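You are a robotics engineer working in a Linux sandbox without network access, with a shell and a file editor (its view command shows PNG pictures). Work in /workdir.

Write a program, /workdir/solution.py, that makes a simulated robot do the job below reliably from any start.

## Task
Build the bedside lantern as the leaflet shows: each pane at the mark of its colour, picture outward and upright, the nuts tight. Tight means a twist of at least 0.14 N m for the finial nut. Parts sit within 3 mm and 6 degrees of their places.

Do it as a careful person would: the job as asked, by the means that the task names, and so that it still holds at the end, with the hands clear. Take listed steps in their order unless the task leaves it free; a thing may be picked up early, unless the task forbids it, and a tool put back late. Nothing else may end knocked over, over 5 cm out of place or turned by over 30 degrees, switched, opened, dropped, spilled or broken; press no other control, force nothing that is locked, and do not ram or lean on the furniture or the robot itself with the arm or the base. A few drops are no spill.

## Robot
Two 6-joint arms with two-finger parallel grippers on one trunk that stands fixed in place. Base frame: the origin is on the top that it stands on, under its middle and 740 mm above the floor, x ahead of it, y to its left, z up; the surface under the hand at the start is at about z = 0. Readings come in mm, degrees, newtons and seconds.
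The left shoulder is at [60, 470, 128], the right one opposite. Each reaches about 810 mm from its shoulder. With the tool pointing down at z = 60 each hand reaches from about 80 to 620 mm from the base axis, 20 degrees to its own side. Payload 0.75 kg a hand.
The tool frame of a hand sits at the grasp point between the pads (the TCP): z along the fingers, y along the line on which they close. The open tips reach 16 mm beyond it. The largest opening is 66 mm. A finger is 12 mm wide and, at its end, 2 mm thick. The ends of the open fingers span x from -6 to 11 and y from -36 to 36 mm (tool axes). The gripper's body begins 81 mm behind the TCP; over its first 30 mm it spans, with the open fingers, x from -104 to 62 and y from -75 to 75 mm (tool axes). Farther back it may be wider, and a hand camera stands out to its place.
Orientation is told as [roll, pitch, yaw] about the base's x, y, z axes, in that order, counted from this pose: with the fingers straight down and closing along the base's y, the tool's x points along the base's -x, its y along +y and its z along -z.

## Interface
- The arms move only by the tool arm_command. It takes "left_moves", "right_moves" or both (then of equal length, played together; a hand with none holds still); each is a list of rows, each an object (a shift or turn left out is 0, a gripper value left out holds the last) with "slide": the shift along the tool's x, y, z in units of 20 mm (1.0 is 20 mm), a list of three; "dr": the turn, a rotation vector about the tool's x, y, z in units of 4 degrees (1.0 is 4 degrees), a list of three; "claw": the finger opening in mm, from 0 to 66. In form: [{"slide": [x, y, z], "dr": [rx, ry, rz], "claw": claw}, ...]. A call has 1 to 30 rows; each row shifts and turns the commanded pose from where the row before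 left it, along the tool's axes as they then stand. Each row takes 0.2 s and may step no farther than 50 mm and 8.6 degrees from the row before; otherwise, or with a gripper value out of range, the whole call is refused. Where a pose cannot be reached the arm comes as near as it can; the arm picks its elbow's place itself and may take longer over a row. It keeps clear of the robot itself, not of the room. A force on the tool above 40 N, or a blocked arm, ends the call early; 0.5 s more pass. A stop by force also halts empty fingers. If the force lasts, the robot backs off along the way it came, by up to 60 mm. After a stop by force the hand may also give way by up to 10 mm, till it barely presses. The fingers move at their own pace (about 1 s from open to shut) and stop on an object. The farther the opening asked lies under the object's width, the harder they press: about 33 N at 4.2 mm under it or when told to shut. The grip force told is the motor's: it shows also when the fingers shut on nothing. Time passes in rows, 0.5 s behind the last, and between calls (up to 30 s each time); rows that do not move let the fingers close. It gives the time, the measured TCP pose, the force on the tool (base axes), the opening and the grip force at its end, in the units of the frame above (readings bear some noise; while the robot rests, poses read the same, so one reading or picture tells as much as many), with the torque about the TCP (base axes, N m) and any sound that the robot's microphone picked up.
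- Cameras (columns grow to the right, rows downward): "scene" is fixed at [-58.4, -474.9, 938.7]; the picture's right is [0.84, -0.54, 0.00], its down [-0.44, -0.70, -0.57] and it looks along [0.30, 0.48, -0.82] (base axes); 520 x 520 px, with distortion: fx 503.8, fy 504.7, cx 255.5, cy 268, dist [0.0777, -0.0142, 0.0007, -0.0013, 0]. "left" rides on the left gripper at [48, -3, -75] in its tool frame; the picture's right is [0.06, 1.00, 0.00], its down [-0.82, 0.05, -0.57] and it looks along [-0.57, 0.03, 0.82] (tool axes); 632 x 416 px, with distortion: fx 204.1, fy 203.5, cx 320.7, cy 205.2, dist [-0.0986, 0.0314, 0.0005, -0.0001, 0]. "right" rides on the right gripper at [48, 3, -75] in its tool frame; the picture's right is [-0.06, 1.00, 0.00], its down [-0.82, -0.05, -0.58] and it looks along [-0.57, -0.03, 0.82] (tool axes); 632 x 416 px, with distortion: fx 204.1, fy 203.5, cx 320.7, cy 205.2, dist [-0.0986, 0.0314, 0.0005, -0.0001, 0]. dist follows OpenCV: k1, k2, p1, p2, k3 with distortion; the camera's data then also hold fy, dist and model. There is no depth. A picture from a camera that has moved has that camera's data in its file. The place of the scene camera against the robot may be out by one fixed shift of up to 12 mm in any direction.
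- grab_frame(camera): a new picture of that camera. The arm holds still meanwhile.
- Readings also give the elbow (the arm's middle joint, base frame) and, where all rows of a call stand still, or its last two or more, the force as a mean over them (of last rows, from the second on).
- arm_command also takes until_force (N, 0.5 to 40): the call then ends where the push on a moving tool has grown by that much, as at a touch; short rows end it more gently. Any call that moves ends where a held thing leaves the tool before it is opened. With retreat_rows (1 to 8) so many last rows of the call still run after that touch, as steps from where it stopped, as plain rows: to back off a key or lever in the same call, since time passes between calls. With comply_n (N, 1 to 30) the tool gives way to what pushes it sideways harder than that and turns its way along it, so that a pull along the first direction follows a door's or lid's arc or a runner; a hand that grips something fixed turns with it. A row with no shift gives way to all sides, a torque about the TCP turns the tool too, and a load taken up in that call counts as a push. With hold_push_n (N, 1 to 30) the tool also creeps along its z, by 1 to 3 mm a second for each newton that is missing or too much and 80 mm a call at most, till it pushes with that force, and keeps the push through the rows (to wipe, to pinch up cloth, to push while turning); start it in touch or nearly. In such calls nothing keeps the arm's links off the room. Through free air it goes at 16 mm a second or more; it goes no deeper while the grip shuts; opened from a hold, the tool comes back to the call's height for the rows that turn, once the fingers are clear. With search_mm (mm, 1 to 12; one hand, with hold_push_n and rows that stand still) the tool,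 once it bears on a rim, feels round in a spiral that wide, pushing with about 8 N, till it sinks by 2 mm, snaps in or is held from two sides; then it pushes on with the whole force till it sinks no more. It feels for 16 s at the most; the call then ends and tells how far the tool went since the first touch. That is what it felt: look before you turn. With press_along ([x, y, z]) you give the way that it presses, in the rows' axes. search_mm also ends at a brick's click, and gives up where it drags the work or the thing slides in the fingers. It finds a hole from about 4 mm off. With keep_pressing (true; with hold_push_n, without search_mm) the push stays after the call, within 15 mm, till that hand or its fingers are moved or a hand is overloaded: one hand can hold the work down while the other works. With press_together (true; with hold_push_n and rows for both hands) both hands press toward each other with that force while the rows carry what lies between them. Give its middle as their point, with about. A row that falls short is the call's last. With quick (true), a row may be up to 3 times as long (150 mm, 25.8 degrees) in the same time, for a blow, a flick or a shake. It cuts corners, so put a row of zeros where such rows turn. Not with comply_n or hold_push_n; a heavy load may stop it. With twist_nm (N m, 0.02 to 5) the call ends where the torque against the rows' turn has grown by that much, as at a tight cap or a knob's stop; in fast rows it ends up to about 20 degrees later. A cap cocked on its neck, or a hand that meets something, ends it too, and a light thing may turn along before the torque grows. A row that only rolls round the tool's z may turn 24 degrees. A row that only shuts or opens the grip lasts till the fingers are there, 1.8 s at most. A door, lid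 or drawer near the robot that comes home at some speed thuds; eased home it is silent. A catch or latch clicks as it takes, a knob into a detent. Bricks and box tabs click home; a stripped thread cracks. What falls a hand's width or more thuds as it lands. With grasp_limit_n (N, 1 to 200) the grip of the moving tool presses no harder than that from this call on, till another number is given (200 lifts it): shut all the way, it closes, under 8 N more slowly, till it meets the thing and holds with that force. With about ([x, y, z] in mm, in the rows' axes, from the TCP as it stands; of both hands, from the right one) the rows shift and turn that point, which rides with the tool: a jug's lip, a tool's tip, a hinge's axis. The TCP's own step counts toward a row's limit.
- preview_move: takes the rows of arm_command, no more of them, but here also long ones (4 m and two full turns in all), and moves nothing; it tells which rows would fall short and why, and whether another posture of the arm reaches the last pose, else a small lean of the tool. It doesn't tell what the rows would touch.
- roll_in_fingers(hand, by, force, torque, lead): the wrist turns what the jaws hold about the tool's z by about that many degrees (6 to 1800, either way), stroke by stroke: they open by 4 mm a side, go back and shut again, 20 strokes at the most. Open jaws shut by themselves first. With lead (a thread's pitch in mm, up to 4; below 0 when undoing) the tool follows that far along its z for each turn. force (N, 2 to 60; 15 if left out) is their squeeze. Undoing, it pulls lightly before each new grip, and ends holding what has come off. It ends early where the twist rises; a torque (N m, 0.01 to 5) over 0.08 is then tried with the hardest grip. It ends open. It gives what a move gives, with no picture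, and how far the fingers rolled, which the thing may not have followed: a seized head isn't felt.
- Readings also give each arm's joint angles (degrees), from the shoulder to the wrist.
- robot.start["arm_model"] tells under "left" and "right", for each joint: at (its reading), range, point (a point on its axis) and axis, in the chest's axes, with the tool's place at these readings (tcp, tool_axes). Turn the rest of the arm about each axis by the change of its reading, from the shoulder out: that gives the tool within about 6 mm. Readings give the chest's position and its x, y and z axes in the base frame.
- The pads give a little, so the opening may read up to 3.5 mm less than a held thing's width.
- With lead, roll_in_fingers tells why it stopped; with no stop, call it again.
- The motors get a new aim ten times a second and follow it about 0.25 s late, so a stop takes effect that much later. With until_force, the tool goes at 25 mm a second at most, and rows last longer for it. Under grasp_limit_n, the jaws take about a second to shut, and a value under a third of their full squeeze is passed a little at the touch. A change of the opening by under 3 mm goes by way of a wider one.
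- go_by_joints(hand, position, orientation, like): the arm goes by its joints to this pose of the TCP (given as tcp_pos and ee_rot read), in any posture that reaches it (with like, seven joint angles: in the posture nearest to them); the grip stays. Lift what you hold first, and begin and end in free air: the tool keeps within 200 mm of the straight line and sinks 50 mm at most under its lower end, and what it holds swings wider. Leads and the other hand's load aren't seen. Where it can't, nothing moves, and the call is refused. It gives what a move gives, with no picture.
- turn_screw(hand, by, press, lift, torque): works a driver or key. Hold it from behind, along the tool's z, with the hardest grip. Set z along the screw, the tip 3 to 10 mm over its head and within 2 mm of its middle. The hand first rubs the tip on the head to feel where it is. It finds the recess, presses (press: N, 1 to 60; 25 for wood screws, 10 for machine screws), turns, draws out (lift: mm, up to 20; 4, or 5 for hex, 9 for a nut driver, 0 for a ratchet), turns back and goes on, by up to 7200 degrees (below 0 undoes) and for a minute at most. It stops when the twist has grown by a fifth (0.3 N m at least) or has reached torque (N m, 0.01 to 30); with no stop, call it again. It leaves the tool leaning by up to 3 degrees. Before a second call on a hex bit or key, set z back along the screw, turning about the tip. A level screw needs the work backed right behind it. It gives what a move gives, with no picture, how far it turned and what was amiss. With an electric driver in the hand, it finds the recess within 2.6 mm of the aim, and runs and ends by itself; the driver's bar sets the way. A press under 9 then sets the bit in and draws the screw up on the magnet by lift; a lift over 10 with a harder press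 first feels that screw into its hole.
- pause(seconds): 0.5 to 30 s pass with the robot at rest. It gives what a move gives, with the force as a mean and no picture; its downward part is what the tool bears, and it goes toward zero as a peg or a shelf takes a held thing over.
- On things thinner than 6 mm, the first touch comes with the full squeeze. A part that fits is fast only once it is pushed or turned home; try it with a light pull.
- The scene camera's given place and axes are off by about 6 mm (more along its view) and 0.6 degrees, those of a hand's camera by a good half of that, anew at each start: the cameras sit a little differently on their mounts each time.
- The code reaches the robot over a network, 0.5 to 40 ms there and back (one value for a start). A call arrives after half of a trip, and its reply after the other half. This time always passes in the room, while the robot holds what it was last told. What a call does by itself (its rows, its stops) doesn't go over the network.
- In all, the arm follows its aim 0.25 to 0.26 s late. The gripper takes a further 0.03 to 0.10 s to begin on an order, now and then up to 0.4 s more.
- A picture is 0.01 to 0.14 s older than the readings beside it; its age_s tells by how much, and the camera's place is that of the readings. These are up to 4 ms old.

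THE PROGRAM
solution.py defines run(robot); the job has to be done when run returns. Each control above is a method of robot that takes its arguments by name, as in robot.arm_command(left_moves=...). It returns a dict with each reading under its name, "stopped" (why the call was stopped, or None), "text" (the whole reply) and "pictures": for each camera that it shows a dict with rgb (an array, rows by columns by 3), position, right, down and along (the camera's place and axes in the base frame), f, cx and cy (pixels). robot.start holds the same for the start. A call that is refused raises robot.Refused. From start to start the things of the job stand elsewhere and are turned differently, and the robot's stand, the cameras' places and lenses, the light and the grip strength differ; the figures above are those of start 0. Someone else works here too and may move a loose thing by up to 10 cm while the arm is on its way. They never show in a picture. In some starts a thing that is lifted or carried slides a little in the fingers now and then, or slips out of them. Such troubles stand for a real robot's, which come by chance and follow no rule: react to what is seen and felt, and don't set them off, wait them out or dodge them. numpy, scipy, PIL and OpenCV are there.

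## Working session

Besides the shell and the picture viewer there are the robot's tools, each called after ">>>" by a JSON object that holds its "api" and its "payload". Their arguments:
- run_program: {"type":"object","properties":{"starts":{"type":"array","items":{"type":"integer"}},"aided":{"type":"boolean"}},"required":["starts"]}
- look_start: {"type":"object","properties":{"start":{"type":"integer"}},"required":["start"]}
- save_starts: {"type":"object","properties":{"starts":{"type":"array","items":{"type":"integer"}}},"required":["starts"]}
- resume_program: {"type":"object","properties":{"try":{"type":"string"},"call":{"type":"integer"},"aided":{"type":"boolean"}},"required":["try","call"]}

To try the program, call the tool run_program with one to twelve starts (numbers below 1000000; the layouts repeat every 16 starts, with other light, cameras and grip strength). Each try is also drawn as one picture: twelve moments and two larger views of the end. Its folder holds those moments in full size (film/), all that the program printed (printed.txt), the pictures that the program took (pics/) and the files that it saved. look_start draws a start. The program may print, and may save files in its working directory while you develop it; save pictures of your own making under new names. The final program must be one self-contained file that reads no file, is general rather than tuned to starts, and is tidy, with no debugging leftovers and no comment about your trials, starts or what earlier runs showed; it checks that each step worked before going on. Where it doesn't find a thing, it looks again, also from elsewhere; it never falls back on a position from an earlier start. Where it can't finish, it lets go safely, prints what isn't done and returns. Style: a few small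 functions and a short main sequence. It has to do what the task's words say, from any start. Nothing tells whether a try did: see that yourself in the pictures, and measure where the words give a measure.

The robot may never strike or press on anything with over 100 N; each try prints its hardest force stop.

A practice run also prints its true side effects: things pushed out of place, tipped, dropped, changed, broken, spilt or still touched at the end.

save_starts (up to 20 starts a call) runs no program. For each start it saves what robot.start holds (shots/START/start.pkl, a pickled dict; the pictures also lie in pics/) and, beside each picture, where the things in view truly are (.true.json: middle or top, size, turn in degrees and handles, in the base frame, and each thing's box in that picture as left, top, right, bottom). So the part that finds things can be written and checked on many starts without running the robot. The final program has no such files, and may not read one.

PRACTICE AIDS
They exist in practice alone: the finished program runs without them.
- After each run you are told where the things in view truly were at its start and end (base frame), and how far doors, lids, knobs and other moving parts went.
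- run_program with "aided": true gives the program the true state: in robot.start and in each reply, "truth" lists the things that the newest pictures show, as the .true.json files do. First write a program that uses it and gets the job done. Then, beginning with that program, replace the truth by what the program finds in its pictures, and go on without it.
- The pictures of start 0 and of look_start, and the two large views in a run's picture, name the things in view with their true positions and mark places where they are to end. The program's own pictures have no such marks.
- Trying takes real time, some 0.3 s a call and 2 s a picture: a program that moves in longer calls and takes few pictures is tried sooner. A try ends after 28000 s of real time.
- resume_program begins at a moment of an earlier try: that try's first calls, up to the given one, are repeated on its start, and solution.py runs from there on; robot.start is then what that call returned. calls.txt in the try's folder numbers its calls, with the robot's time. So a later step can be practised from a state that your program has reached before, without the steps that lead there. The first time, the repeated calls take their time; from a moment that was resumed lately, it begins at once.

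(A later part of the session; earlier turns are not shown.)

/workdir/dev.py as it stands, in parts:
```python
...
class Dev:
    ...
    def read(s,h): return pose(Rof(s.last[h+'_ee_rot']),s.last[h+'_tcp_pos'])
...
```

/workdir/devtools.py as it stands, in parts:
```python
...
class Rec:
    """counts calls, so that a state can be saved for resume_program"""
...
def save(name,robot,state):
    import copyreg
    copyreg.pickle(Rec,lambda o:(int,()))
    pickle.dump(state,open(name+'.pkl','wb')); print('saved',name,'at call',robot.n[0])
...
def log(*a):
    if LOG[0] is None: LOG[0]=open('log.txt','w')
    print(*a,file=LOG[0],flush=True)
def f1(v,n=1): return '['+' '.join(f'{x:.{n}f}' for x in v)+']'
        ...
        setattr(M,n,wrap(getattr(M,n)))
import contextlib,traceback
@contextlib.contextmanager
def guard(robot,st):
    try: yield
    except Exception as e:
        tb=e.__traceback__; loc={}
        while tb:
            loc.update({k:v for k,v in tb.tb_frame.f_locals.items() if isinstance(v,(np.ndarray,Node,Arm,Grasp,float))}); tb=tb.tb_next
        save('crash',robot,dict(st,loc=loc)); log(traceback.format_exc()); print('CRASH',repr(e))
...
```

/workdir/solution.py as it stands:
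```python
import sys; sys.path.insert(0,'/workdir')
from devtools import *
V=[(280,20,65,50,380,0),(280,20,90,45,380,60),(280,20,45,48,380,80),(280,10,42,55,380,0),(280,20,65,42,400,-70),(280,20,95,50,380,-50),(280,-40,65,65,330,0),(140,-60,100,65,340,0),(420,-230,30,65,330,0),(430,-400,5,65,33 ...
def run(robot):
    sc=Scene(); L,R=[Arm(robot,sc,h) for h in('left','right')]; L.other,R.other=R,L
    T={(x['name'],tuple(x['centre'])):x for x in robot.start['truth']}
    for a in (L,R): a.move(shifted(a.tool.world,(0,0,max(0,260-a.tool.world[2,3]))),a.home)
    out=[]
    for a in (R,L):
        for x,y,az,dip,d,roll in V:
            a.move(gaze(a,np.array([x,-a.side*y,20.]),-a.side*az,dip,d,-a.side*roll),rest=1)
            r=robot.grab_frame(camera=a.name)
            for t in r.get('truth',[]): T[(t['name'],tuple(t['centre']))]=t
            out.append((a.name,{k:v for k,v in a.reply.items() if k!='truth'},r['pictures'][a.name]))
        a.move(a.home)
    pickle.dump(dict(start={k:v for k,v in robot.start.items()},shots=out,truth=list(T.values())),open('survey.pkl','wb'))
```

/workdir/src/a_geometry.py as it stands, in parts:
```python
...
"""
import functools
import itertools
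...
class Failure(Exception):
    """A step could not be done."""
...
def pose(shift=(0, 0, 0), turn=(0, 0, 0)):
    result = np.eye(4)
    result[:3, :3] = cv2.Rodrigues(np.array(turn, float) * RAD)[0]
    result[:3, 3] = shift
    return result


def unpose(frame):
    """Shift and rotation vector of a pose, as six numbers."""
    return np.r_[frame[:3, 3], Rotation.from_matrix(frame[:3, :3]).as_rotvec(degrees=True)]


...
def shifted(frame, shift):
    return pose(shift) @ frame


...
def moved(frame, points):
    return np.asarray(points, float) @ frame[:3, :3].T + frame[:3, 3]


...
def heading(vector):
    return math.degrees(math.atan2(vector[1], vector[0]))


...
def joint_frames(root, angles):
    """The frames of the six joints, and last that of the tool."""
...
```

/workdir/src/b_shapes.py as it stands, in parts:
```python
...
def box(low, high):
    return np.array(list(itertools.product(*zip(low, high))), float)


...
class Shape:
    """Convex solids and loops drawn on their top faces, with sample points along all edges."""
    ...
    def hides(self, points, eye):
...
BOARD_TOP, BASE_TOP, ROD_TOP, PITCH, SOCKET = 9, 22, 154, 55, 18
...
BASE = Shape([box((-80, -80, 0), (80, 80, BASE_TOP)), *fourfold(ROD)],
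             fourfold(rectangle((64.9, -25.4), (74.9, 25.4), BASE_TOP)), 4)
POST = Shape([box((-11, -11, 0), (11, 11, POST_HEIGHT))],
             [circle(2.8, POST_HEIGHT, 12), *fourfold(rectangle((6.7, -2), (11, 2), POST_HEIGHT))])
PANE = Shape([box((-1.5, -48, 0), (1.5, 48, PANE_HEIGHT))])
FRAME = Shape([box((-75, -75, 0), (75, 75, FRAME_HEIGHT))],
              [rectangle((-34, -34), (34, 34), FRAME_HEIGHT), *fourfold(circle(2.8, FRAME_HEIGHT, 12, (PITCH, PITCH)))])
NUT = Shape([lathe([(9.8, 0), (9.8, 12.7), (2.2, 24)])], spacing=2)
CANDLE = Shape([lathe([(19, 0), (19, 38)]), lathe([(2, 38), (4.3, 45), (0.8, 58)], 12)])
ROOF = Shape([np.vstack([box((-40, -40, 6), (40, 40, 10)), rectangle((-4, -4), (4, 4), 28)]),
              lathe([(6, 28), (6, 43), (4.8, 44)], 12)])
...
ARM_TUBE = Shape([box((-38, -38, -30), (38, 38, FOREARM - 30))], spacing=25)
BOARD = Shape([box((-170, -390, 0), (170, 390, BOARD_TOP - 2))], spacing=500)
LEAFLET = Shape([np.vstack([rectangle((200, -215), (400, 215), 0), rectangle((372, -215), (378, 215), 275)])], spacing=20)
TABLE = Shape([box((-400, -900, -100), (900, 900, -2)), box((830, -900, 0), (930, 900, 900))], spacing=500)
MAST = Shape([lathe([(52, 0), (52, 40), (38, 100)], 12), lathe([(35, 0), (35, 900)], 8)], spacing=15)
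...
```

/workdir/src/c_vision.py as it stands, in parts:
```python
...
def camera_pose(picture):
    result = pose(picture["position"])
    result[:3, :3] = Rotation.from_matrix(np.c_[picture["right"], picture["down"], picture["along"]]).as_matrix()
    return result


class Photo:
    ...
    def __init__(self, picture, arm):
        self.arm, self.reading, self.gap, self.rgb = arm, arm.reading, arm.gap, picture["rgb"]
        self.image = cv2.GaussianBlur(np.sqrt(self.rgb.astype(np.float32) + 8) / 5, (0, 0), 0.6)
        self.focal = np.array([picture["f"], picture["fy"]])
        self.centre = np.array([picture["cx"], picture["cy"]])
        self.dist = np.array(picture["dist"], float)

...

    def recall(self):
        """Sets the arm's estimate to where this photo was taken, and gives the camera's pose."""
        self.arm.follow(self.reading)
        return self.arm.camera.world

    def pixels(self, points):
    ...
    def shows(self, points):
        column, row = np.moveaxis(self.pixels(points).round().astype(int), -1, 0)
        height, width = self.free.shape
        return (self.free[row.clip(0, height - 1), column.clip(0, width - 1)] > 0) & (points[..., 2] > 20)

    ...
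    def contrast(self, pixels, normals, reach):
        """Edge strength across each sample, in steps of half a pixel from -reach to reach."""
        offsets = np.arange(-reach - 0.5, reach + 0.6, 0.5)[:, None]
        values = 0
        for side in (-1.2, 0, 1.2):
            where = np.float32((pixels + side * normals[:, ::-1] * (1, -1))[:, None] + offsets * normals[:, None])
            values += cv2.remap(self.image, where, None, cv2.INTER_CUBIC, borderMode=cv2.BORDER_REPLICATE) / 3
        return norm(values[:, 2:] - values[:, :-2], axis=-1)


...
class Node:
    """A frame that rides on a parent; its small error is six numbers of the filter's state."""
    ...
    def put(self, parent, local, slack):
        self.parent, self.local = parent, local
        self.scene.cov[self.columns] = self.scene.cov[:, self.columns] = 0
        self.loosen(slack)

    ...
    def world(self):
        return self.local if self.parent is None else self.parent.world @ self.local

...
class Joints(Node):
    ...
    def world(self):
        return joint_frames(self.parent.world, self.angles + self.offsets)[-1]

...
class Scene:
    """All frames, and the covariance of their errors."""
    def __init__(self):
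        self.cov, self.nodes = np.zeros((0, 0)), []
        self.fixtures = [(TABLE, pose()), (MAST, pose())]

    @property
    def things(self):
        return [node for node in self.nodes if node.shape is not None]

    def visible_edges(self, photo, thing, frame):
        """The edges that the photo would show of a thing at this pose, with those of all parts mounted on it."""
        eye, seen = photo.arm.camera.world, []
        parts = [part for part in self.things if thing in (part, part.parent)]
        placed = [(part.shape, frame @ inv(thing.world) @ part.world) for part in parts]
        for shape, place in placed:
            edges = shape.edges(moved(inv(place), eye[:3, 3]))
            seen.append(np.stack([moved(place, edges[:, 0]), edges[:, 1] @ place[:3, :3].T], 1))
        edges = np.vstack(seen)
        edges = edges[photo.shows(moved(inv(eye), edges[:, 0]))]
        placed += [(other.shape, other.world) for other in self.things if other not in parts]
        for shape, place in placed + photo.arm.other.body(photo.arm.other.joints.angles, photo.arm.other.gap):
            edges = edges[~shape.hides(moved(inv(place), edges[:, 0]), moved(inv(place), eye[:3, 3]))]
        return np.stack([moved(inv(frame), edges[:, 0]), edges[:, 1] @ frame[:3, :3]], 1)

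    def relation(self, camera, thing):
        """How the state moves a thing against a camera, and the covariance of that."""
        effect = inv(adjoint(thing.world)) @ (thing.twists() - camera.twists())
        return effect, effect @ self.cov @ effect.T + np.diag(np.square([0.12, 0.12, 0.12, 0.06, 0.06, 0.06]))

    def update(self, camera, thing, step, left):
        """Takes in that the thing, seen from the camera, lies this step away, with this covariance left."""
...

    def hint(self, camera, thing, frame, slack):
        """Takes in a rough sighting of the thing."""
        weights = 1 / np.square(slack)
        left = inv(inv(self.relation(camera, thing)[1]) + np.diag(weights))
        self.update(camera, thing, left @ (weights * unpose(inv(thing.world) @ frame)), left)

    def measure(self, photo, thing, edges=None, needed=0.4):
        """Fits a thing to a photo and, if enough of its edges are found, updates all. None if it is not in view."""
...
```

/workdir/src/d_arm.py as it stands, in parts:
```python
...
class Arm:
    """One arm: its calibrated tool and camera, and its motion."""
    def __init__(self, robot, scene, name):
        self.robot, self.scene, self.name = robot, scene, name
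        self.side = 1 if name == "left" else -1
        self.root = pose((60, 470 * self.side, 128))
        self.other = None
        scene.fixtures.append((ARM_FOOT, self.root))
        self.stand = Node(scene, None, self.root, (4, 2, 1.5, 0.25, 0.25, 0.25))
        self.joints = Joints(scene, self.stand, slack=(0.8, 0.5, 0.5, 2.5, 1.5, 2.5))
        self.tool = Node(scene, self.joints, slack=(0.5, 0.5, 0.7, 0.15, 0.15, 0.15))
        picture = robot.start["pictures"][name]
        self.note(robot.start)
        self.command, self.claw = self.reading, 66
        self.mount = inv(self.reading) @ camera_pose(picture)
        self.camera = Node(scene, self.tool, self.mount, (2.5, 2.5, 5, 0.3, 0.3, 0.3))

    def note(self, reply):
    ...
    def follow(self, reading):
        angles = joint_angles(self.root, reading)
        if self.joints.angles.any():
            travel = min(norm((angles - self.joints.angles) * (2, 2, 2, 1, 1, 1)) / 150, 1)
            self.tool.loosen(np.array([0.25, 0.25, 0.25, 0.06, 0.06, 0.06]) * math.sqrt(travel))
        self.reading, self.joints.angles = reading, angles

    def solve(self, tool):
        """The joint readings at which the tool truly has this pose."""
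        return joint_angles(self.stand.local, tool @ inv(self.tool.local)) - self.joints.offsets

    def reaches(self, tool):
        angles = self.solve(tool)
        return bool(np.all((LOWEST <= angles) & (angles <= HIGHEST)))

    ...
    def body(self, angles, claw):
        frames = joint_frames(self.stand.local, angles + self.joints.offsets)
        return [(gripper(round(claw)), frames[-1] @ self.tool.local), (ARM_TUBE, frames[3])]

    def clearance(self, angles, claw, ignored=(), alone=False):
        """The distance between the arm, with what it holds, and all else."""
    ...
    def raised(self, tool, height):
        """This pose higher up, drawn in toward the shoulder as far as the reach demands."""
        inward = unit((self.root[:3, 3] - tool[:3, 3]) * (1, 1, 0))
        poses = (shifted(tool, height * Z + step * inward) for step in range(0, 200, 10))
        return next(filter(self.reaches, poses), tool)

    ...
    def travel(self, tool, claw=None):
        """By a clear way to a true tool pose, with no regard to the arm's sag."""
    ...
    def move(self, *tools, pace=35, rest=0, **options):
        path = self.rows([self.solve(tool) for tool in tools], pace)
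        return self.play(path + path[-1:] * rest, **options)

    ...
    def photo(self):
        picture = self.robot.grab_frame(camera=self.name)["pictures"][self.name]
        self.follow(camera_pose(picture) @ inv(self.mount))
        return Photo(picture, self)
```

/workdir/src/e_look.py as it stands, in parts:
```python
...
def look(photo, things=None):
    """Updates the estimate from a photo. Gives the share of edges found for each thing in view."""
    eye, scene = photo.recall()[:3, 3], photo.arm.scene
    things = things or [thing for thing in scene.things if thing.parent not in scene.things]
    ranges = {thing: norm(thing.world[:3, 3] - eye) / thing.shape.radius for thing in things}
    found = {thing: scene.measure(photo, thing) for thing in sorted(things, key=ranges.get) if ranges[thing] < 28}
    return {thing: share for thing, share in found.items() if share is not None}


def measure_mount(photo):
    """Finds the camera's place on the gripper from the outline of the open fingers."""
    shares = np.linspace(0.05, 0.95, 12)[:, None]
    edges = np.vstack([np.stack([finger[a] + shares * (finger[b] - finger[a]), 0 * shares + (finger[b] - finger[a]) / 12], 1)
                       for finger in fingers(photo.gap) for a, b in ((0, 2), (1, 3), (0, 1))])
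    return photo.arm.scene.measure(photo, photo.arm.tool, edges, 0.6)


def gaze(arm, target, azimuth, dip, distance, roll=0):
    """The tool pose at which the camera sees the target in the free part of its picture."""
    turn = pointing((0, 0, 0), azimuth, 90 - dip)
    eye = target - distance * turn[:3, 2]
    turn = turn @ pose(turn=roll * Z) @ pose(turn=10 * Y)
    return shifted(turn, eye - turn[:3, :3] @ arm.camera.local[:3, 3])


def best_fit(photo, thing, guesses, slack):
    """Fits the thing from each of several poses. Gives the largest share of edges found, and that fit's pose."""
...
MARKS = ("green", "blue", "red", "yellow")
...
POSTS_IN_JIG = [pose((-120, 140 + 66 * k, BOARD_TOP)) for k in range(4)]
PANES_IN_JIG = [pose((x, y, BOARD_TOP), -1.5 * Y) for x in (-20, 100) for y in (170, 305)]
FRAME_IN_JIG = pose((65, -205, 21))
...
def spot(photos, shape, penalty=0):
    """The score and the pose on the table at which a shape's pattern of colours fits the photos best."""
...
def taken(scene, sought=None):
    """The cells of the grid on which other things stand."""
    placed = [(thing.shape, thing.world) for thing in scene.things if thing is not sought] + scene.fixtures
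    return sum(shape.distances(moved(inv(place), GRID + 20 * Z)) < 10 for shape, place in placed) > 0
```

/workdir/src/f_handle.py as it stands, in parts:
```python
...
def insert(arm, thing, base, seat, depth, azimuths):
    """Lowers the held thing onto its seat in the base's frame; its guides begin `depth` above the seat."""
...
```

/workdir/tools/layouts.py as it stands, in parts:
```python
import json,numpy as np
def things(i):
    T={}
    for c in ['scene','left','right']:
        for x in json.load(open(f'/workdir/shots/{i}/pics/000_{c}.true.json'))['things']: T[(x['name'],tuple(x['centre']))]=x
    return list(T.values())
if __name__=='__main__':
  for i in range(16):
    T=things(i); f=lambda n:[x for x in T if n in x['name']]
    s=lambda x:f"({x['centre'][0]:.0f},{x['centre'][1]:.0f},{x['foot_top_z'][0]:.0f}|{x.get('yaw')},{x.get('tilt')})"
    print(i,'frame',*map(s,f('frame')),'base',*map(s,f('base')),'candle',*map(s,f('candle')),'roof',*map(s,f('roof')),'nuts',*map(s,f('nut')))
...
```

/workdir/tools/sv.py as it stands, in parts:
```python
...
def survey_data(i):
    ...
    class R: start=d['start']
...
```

```bash
cd /workdir && cat runs/032_start2/solution.py; python tools/layouts.py; cat tools/topdown.py tools/m.py
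```

```text
import sys; sys.path.insert(0,'/workdir')
from devtools import *
def roll(arm,to,step=22.5,**k):
    q=arm.aim; by=to-q[5]; n=math.ceil(abs(by)/step); d=np.eye(6)[5]*by
    return arm.play([q+d*(i+1)/n for i in range(n)],**k)
def steer(arm,point,target,tol=.6):
    for i in range(5):
        tool=arm.tool.world; error=(target-moved(tool,point))*(1,1,0)
        log('   steer',f1(target-moved(tool,point)))
        if norm(error)<tol: return
        wrist=moved(tool,-HAND*Z); lever=moved(tool,point)-wrist
        arm.slide(pose(wrist,np.cross(lever,error)/(lever@lever)/RAD)@pose(-wrist)@tool)
def run(robot):
  robot=Rec(robot); robot.n[0]=450; st=load('/workdir/runs/025_start2/frame.pkl',robot); L,R=st['arms']; W=st['W']; sc=st['scene']; base=W['base'][0]; hook(robot)
  with guard(robot,st):
    base.loosen((2,2,.1,.1,.1,1))
    nut=min(W['nut'],key=lambda t:norm(t.world[:2,3]-(297,-249)))
    seat=min((pose(turn=90*k*Z)@pose((55,55,154)) for k in range(4)),key=lambda s:norm((base.world@s)[:2,3]-(207,-41)))
    arm,grasp,goal=M.plan([R],nut,[base.world@seat@pose(turn=30*j*Z) for j in range(12)],GRASPS[NUT],35)
    M.pick(arm,nut,grasp)
    seat=min((seat@pose(turn=5*j*Z) for j in range(72)),key=lambda s:abs(R.solve(base.world@s@inv(nut.local))[5]+160))
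    above=lambda h: base.world@shifted(seat,h*Z)
    arm.travel(above(35)@inv(nut.local)); M.check_hold(arm,nut)
    M.watch(L,above(5)[:3,3],(-45,-60,-90,-120),[above(h)@inv(nut.local) for h in (0,35)])
    def obs(views=(R,L)):
        base.loosen((1,1,0,0,0,.5))
        for v in views: M.look(v,[W['frame'][0],nut,base])
        log('  nut',f1(unpose(inv(base.world@seat)@nut.world)),'in tool',f1(moved(inv(R.tool.world),nut.world[:3,3])),'tool z',f1(moved(inv(base.world),R.tool.world[:3,3])),'base',f1(unpose(base.world)))
    obs()
    for h in (22,14,8,4,2):
        M.carry(arm,nut,above(h))
        if h in (14,4): obs()
    steer(arm,nut.local[:3,3],above(0)[:3,3])
    for h in (-1,-3,-4):
        M.carry(arm,nut,above(h))
    obs()
    for stroke in range(12):
        if stroke<5: roll(R,160)
        else:
            for to in range(-140,161,20):
                roll(R,to)
                if R.aim[5]-R.joints.angles[5]>1.6: break
            else: to=None
            if to is not None: break
        R.grip(36,3)
        if stroke==0: nut.put(base,shifted(seat,-3.5*Z),(.3,.3,1,.5,.5,1))
        nut.loosen((0,0,.7,0,0,0))
        roll(R,-160); obs([R])
        if stroke==0:
            for h in (13.5,11): R.slide(shifted(R.tool.world,(above(h)[2,3]-R.tool.world[2,3])*Z))
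        steer(R,np.array([1.,0,10]),above(0)[:3,3],.8)
        R.grip(0,3)
    obs()
    save('on',robot,dict(st,nut=nut,seat=seat))
0 frame (410,-155,21|-90.0,0) base (273,27,9|-102.0,0) candle (123,-88,0|-31.0,0) roof (315,-412,0|-30.0,0) nuts (210,-181,9|118.0,0) (241,-264,9|110.0,0) (388,-286,9|-164.0,0) (456,-323,9|27.0,0)
1 frame (410,-5,21|-90.0,0) base (325,200,9|-90.0,0) candle (315,-246,0|33.0,0) roof (103,168,0|-52.0,0) nuts (301,30,9|74.0,0) (353,-135,9|90.0,0) (408,-117,9|10.0,0) (542,-50,-9|-76.0,116)
2 frame (410,-155,21|-90.0,0) base (261,15,9|-180.0,0) candle (130,-212,-3|-87.0,90) roof (399,-357,-2|-93.0,11) nuts (229,-255,9|-77.0,0) (297,-249,9|-168.0,0) (411,-285,9|90.0,0) (469,-285,9|90.0,0)
3 frame (410,-205,21|-90.0,0) base (325,0,9|-90.0,0) candle (89,22,0|42.0,0) roof (526,-431,0|-60.0,0) nuts (301,-251,9|-34.0,0) (329,-373,9|90.0,0) (411,-335,9|90.0,0) (535,-275,0|-44.0,0)
4 frame (410,-205,21|-90.0,0) base (325,0,9|-90.0,0) candle (133,72,-7|-95.0,90) roof (147,-217,-1|-177.0,9) nuts (203,-369,9|-92.0,0) (325,-311,9|-91.0,0) (391,-382,9|-77.0,0) (499,-415,-9|-44.0,116)
5 frame (360,-155,21|-90.0,0) base (275,50,9|-90.0,0) candle (407,43,9|131.0,0) roof (137,-148,9|48.0,0) nuts (240,-331,9|-67.0,0) (261,-212,9|178.0,0) (426,-276,9|-156.0,0) (489,-186,0|91.0,0)
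6 frame (410,-205,21|-90.0,0) base (264,8,9|165.0,0) candle (454,53,9|-115.0,0) roof (214,-297,9|95.0,0) nuts (327,-368,9|-174.0,0) (399,-341,9|96.0,0) (469,-378,9|-145.0,0) (537,-277,0|-114.0,0)
7 frame (310,-205,21|-90.0,0) base (244,-11,9|-78.0,0) candle (305,-451,0|-153.0,0) roof (18,-128,0|-159.0,0) nuts (149,-351,9|11.0,0) (254,-372,9|-67.0,0) (311,-335,9|90.0,0) (506,-262,0|16.0,0)
8 frame (410,-155,21|-90.0,0) base (352,33,9|101.0,0) candle (204,-30,9|102.0,0) roof (221,-413,0|-89.0,0) nuts (241,-288,9|-135.0,0) (314,-293,9|140.0,0) (413,-316,9|48.0,0) (491,-327,9|33.0,0)
9 frame (410,-205,21|-90.0,0) base (325,0,9|-90.0,0) candle (291,-123,9|-58.0,0) roof (415,-466,0|-2.0,0) nuts (230,-331,9|-36.0,0) (396,-319,9|-4.0,0) (464,-335,9|-175.0,0) (525,-388,0|-100.0,0)
10 frame (410,-205,21|-90.0,0) base (381,-13,9|72.0,0) candle (154,-48,-2|116.0,17) roof (205,-317,9|150.0,0) nuts (335,-331,9|67.0,0) (379,-380,9|-180.0,0) (482,-336,9|45.0,0) (498,-384,9|-85.0,0)
11 frame (410,-205,21|-90.0,0) base (325,0,9|-90.0,0) candle (464,73,9|148.0,0) roof (115,-74,0|-7.0,0) nuts (250,-321,9|-82.0,0) (323,-374,9|23.0,0) (364,-346,9|179.0,0) (450,-364,9|-139.0,0)
12 frame (310,-205,21|-90.0,0) base (225,0,9|-90.0,0) candle roof (512,-374,0|154.0,0) nuts (192,-375,9|10.0,0) (259,-314,9|-45.0,0) (353,-340,9|169.0,0) (437,-286,0|-140.0,0)
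13 frame (410,-205,21|-90.0,0) base (173,-7,1|69.0,4) candle (411,-52,9|-98.0,0) roof (271,-422,-1|-94.0,8) nuts (295,-288,9|106.0,0) (379,-365,9|-84.0,0) (542,-278,-9|-36.0,116) (596,-282,0|84.0,0)
14 frame (410,-205,21|-90.0,0) base (202,0,9|152.0,0) candle (483,54,9|-8.0,0) roof (182,-294,9|101.0,0) nuts (273,-303,9|-149.0,0) (375,-370,9|171.0,0) (424,-327,9|110.0,0) (460,-384,9|-178.0,0)
15 frame (410,-205,21|-90.0,0) base (194,8,3|-65.0,2) candle (364,-2,9|96.0,0) roof (420,-429,-1|159.0,7) nuts (273,-352,9|178.0,0) (312,-389,9|-42.0,0) (384,-317,9|110.0,0) (500,-375,9|159.0,0)
{"name": "lantern base", "centre": [273.0, 27.0, 86.0], "size": [160.0, 160.0, 154.0], "yaw": -102.0, "tilt": 0, "foot_top_z": [9.0, 163.0], "box": [345, -171, 705, 130]}
dict_keys(['time_s', 'things'])
import sys; sys.path[:0]=['/workdir','/workdir/tools']
import io,contextlib
with contextlib.redirect_stdout(io.StringIO()): from layouts import things
import numpy as np,cv2
s=.42
def P(x,y): return (int((430-y)*s),int((640-x)*s))
def rect(im,c,w,h,yaw,col,th=1):
    a=np.radians(yaw);R=np.array([[np.cos(a),-np.sin(a)],[np.sin(a),np.cos(a)]])
    cv2.polylines(im,[np.int32([P(*(np.array(c[:2])+R@[i*w/2,j*h/2])) for i,j in((1,1),(1,-1),(-1,-1),(-1,1))])],True,col,th,cv2.LINE_AA)
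ims=[]
for i in range(16):
    im=np.full((int(680*s),int(900*s),3),255,np.uint8)
    for t in things(i):
        n,c,y=t['name'],t['centre'],t['yaw']
        if n=='top frame': rect(im,c,150,150,y,(0,60,120)); rect(im,(c[0]-65,c[1]+205),340,780,0,(150,150,150))
        if n=='lantern base': rect(im,c,160,160,y,(0,0,200),2); cv2.putText(im,f"{i}: {c[0]:.0f},{c[1]:.0f} y{y%90:.0f}",(5,14),0,.5,(0,0,0))
        if n=='corner post': rect(im,c,22,22,y,(0,60,120))
        if n=='lantern pane': rect(im,c,96,3,y,(200,100,0))
        if n=='lantern roof': rect(im,c,80,80,y,(160,0,160))
        if n=='finial nut': cv2.circle(im,P(*c[:2]),4,(0,160,200),-1 if t['tilt']<5 else 1)
        if n=='battery candle': cv2.circle(im,P(*c[:2]),8,(0,160,0),-1 if t['tilt']<5 else 1)
    cv2.circle(im,P(0,0),int(52*s),(0,0,0),1)
    for sd in (1,-1): cv2.circle(im,P(60,470*sd),int(530*s),(220,220,220),1)
    ims.append(cv2.copyMakeBorder(im,1,1,1,1,0))
cv2.imwrite('/tmp/top.png',np.vstack([np.hstack(ims[i:i+4]) for i in range(0,16,4)]))
import sys,cv2,numpy as np
# montage: m.py out cols scale [rot] files...
out,cols,sc=sys.argv[1],int(sys.argv[2]),float(sys.argv[3]); fs=sys.argv[4:]
rot=False
if fs[0]=='rot': rot=True;fs=fs[1:]
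ims=[]
for f in fs:
    im=cv2.imread(f)
    if rot: im=im[::-1,::-1].copy()
    im=cv2.resize(im,None,fx=sc,fy=sc,interpolation=cv2.INTER_CUBIC if sc>1 else cv2.INTER_AREA)
    cv2.putText(im,f.split('/')[-1][:-4],(3,14),0,0.45,(0,255,255),1)
    ims.append(im)
h=max(i.shape[0] for i in ims);w=max(i.shape[1] for i in ims)
ims=[cv2.copyMakeBorder(i,0,h-i.shape[0],0,w-i.shape[1],0) for i in ims]
while len(ims)%cols: ims.append(np.zeros_like(ims[0]))
cv2.imwrite(out,np.vstack([np.hstack(ims[i:i+cols]) for i in range(0,len(ims),cols)]))
```

View /workdir/start0/pics/000_scene.png

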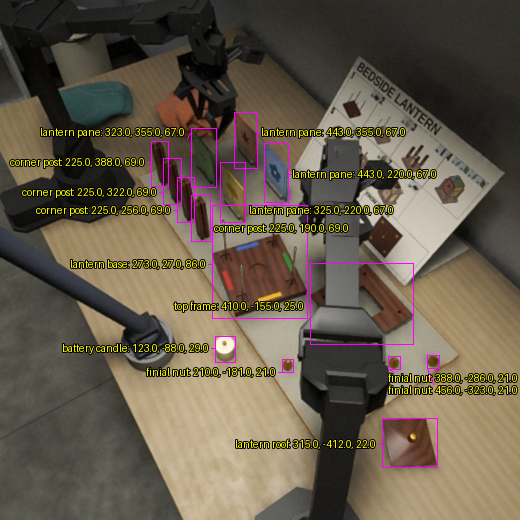

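```bash
cd /workdir && python tools/topdown.py >/dev/null; ls runs | tail -30; nproc
```

```text
021_start2
022_start2
023_start2
024_start2
025_start2
026_start2
027_start2
028_start2
029_start2
030_start2
031_start0
031_start3
032_start2
033_start2
034_start16
034_start17
034_start18
034_start19
034_start20
034_start21
034_start22
034_start23
035_start24
035_start25
035_start26
035_start27
035_start28
035_start29
035_start30
035_start31
2
```

View /tmp/top.png

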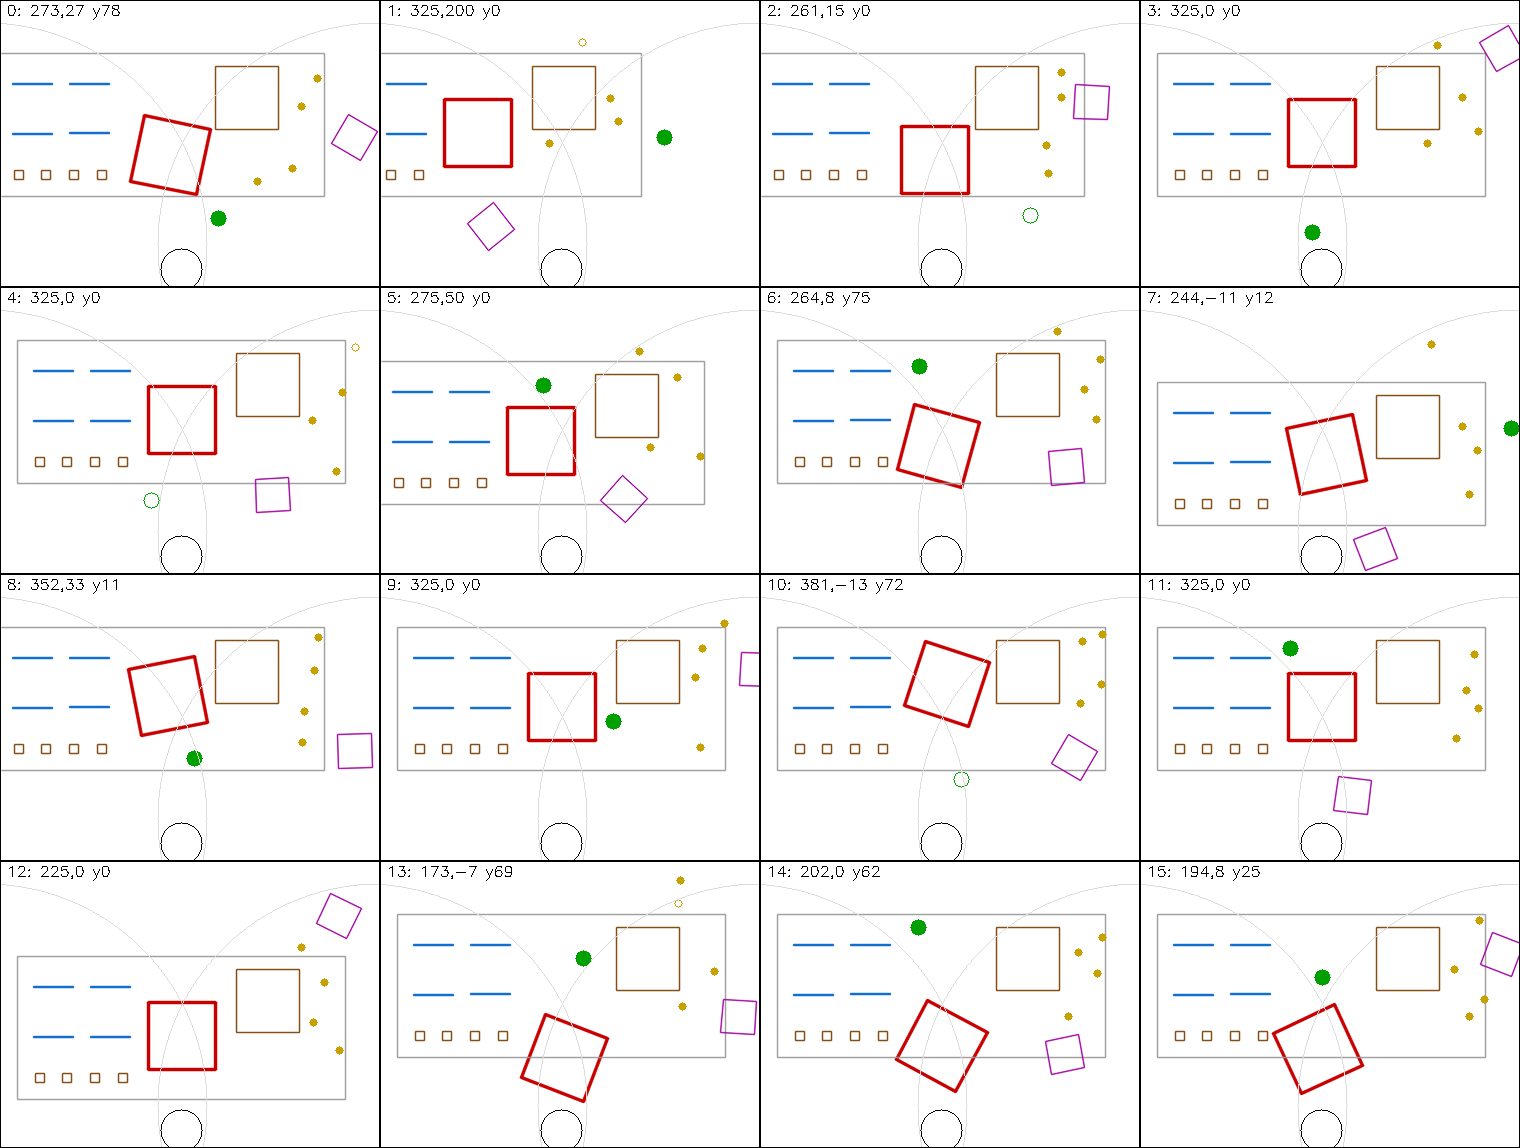

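```bash
cd /workdir && cp -r src old/src5 && python - <<'E'
import re
p='src/c_vision.py'; s=open(p).read()
s=s.replace('''        self.image = cv2.GaussianBlur(np.sqrt(self.rgb.astype(np.float32) + 8) / 5, (0, 0), 0.6)
''','''        self.angles, self.other_arm = arm.joints.angles, arm.other.body(arm.other.joints.angles, arm.other.gap)
''')
s=s.replace('''    def recall(self):
        """Sets the arm's estimate to where this photo was taken, and gives the camera's pose."""
        self.arm.follow(self.reading)
        return self.arm.camera.world
''','''    @functools.lru_cache(4)
    def smoothed(self):
        return cv2.GaussianBlur(np.sqrt(self.rgb.astype(np.float32) + 8) / 5, (0, 0), 0.6)

    @property
    def eye(self):
        return self.arm.tool_at(self.angles) @ self.arm.camera.local

    @contextlib.contextmanager
    def recalled(self):
        """For the while, sets the arm's estimate to where this photo was taken."""
        present = self.arm.reading
        self.arm.follow(self.reading)
        yield
        self.arm.follow(present)
''')
s=s.replace("cv2.remap(self.image,","cv2.remap(self.smoothed(),")
s=s.replace("eye, seen = photo.arm.camera.world, []","eye, seen = photo.eye, []")
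s=s.replace("placed + photo.arm.other.body(photo.arm.other.joints.angles, photo.arm.other.gap)","placed + photo.other_arm")
s=s.replace('''        self.fixtures = [(TABLE, pose()), (MAST, pose())]
''','''        self.fixtures = [(TABLE, pose()), (MAST, pose())]
        self.board = pose()

    def floor(self, point, margin=0):
        """The height of the board or the table under a point."""
        return BOARD_TOP * bool(np.all(abs(moved(inv(self.board), point)[:2]) < BOARD_SIZE / 2 + margin))
''')
s=s.replace('''    def hint(self, camera, thing, frame, slack):
        """Takes in a rough sighting of the thing."""
        weights = 1 / np.square(slack)
        left = inv(inv(self.relation(camera, thing)[1]) + np.diag(weights))
        self.update(camera, thing, left @ (weights * unpose(inv(thing.world) @ frame)), left)
''','''    def hint(self, photo, thing, frame, slack):
        """Takes in a rough sighting of the thing."""
        camera, weights = photo.arm.camera, 1 / np.square(slack)
        with photo.recalled():
            left = inv(inv(self.relation(camera, thing)[1]) + np.diag(weights))
            self.update(camera, thing, left @ (weights * unpose(inv(thing.world) @ frame)), left)
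''')
open(p,'w').write(s)
p='src/a_geometry.py'; s=open(p).read()
s=s.replace("import functools","import contextlib\nimport functools")
open(p,'w').write(s)
p='src/b_shapes.py'; s=open(p).read()
s=s.replace("BOARD = Shape([box((-170, -390, 0), (170, 390, BOARD_TOP - 2))], spacing=500)","BOARD_SIZE = np.array([340, 780])\nBOARD = Shape([box((*-BOARD_SIZE / 2, 0), (*BOARD_SIZE / 2, BOARD_TOP - 2))], spacing=500)")
open(p,'w').write(s)
p='src/d_arm.py'; s=open(p).read()
s=s.replace('''        self.mount = inv(self.reading) @ camera_pose(picture)
        self.camera = Node(scene, self.tool, self.mount, (2.5, 2.5, 5, 0.3, 0.3, 0.3))
''','''        self.camera = Node(scene, self.tool, inv(self.reading) @ camera_pose(picture), (2.5, 2.5, 5, 0.3, 0.3, 0.3))
''')
s=s.replace("        self.other = None\n","        self.other = self.mount = None\n")
s=s.replace('''        self.follow(camera_pose(picture) @ inv(self.mount))
''','''        if self.mount is None:
            self.mount = inv(self.reading) @ camera_pose(picture)
        self.follow(camera_pose(picture) @ inv(self.mount))
''')
s=s.replace('''    def reaches(self, tool):''','''    def tool_at(self, angles):
        return joint_frames(self.stand.local, angles + self.joints.offsets)[-1] @ self.tool.local

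    def reaches(self, tool):''')
open(p,'w').write(s)
p='src/e_look.py'; s=open(p).read()
s=s.replace('''    eye, scene = photo.recall()[:3, 3], photo.arm.scene
''','''    eye, scene = photo.eye[:3, 3], photo.arm.scene
''')
s=s.replace('''    found = {thing: scene.measure(photo, thing) for thing in sorted(things, key=ranges.get) if ranges[thing] < 28}
''','''    with photo.recalled():
        found = {thing: scene.measure(photo, thing) for thing in sorted(things, key=ranges.get) if ranges[thing] < 28}
''')
s=s.replace("photo.recall()","photo.eye")
s=s.replace("PANES_IN_JIG = [pose((x, y, BOARD_TOP), -1.5 * Y) for","PANES_IN_JIG = [pose((x, y, BOARD_TOP), -1.5 * Y) @ pose(turn=180 * Z) for")
s+='''# ---------------------------------------------------------------- taking stock

SURVEY = (  # for the right arm: the point looked at, azimuth, dip, distance and roll
    (280, 20, 65, 50, 380, 0), (280, 20, 90, 45, 380, 60), (280, 20, 45, 48, 380, 80), (280, 10, 42, 55, 380, 0),
    (280, 20, 65, 42, 400, -70), (280, 20, 95, 50, 380, -50), (280, -40, 65, 65, 330, 0), (140, -60, 100, 65, 340, 0),
    (420, -230, 30, 65, 330, 0), (430, -400, 5, 65, 330, 0), (250, -330, 40, 85, 320, 0))
PANE_HUES = {"green": 90, "blue": 200, "red": 22, "yellow": 47}


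def survey(arms):
    """Photos of the whole table from both hands."""
    photos = []
    for arm in arms:
        arm.move(arm.raised(arm.tool.world, max(0, 260 - arm.tool.world[2, 3])), arm.home)
    for arm in arms:
        for x, y, azimuth, dip, distance, roll in SURVEY:
            arm.move(gaze(arm, (x, -arm.side * y, 20), -arm.side * azimuth, dip, distance, -arm.side * roll), rest=2)
            photos.append(arm.photo())
            measure_mount(photos[-1])
        arm.move(arm.home)
    return photos


def find_base(photos, base):
    """Finds the base by its four marks, and ties each photo that shows it well to it."""
    sightings = sorted(((*spot([photo], BASE), photo) for photo in photos), key=lambda sighting: -sighting[0])
    base.put(None, shifted(sightings[0][1], BOARD_TOP * Z), (40, 40, 3, 2, 2, 10))
    tied = 0
    for _, rough, photo in sightings[:16]:
        found, frame = best_fit(photo, base, [shifted(rough, BOARD_TOP * Z)], (6, 6, 12, 3, 3, 3))
        if found > 0.65:
            base.scene.hint(photo, base, frame, (2, 2, 3, 1, 1, 1))
            look(photo)
            tied += 1
    return tied >= 2


def pane_hue(photos, pane):
    """The usual hue along the border of a pane's face."""
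    face = np.array([(0, y, z) for y in (-38, 38) for z in range(35, 110, 10)] + [(0, y, 105) for y in range(-30, 31, 10)])
    pixels = []
    for photo in photos:
        points, eye = moved(pane.world, face), photo.eye
        for other in pane.scene.things:
            if other is not pane:
                points = points[~other.shape.hides(moved(inv(other.world), points), moved(inv(other.world), eye[:3, 3]))]
        points = moved(inv(eye), points)
        columns, rows = photo.pixels(points[photo.shows(points)]).round().astype(int).T
        pixels += list(photo.rgb[rows, columns])
    return np.median((cv2.cvtColor(np.float32([pixels]), cv2.COLOR_RGB2HSV)[0, :, 0] + 40) % 360) - 40


def find_jig(photos, scene):
    """Finds the board on which the posts, the panes and the top frame stand ready, and tells the panes apart."""
    score, board = spot(photos, BOARD)
    if score < 0.4:
        raise Failure("the posts and the top frame are not to be seen")
    jig = Node(scene, None, board, (4, 4, 0.3, 0.05, 0.05, 1))
    posts = [Node(scene, jig, place, (1, 1, 0.3, 0.3, 0.3, 1), POST, "post") for place in POSTS_IN_JIG]
    panes = [Node(scene, jig, place, (1, 1, 0.3, 0.3, 1, 1), PANE, "pane") for place in PANES_IN_JIG]
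    frame = Node(scene, jig, FRAME_IN_JIG, (1, 1, 0.3, 0.3, 0.3, 1), FRAME, "top frame")
    for photo in photos:
        look(photo)
    scene.board = jig.world
    scene.fixtures += [(BOARD, jig.world), (LEAFLET, jig.world)]
    hues = {pane: pane_hue(photos, pane) for pane in panes}
    panes = min(itertools.permutations(panes),
                key=lambda order: sum((hues[pane] - PANE_HUES[colour]) ** 2 for pane, colour in zip(order, MARKS)))
    for pane, colour in zip(panes, MARKS):
        pane.name = colour + " pane"
    return posts, panes, frame


def find_loose(photos, scene, shape, name):
    place = spot(photos, shape, taken(scene))[1]
    return Node(scene, None, shifted(place, scene.floor(place[:3, 3]) * Z), (3, 3, 2, 2, 2, 3), shape, name)


def photos_of(arm, target, distance):
    """Photos of a point from up to three sides."""
    outward, photos = heading(target - arm.root[:3, 3]), []
    for turn in (-50, 50, 0):
        for share, back, dip in itertools.product((1, 0.5), (0, 50, 120), (50, 65, 35, 80) if turn else (70, 55, 40, 85)):
            view = gaze(arm, target, outward + turn * share, dip, distance + back)
            if arm.reaches(view) and arm.clearance(arm.solve(view), 66, alone=True) > 20:
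                arm.travel(view, 66)
                photos.append(arm.photo())
                break
    return photos


'''
open(p,'w').write(s)
E
mv src/f_handle.py old/f_handle_old.py; cat build.sh; ./build.sh
cat > solution.py <<'E'
import sys; sys.path.insert(0,'/workdir')
from devtools import *
def run(robot):
    robot=Rec(robot); t0=time.process_time()
    sc=Scene(); arms=L,R=[Arm(robot,sc,h) for h in('left','right')]; L.other,R.other=R,L
    st=dict(scene=sc,arms=arms)
    with guard(robot,st):
        P=survey(arms); base=Node(sc,shape=BASE,name='base'); ok=find_base(P,base)
        posts,panes,frame=find_jig(P,sc)
        loose=[find_loose(P,sc,sh,n) for sh,n in [(ROOF,'roof'),(CANDLE,'candle')]+[(NUT,'nut')]*4]
        log(ok,[(p.name,f1(p.local[:2,3],0),round(float(pane_hue(P,p)))) for p in panes],time.process_time()-t0)
        st.update(base=base,posts=posts,panes=panes,frame=frame,loose=loose,close=[])
        for t in loose:
            c=moved(t.world,t.shape.middle); a=min(arms,key=lambda a:norm(c-a.root[:3,3]))
            Q=photos_of(a,c,150+t.shape.radius); st['close'].append(Q); log(t.name,f1(c,0),a.name,len(Q),a.reply['clock'],time.process_time()-t0)
        for a in arms: a.reply=None
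        save('close',robot,st)
E
export OMP_NUM_THREADS=1; python - <<'E'
import sys; sys.path.insert(0,'/workdir/tools')
from sv import *
sc,arms,P,T=survey_data(18); t=time.time()
for p in P:
    with p.recalled(): measure_mount(p)
base=Node(sc,shape=BASE,name='base'); print(find_base(P,base)); posts,panes,frame=find_jig(P,sc)
print([(p.name,f1(p.local[:2,3],0),round(float(pane_hue(P,p)))) for p in panes])
loose=[find_loose(P,sc,sh,n) for sh,n in [(ROOF,'roof'),(CANDLE,'candle')]+[(NUT,'nut')]*4]
for l in loose: print(l.name,f1(l.world[:3,3]))
print(time.time()-t)
E
```

```text
#!/bin/sh
cd /workdir; cat src/*.py > main.py; python3 -c "import main"
True
[('green pane', '[-20 305]', 94), ('blue pane', '[100 170]', 204), ('red pane', '[100 305]', 18), ('yellow pane', '[-20 170]', 46)]
roof [393.0 -365.0 0.0]
candle [135.0 -209.0 0.0]
nut [405.0 -290.0 9.0]
nut [462.0 -290.0 9.0]
nut [291.0 -254.0 9.0]
nut [222.0 -260.0 9.0]
8.678722143173218
```

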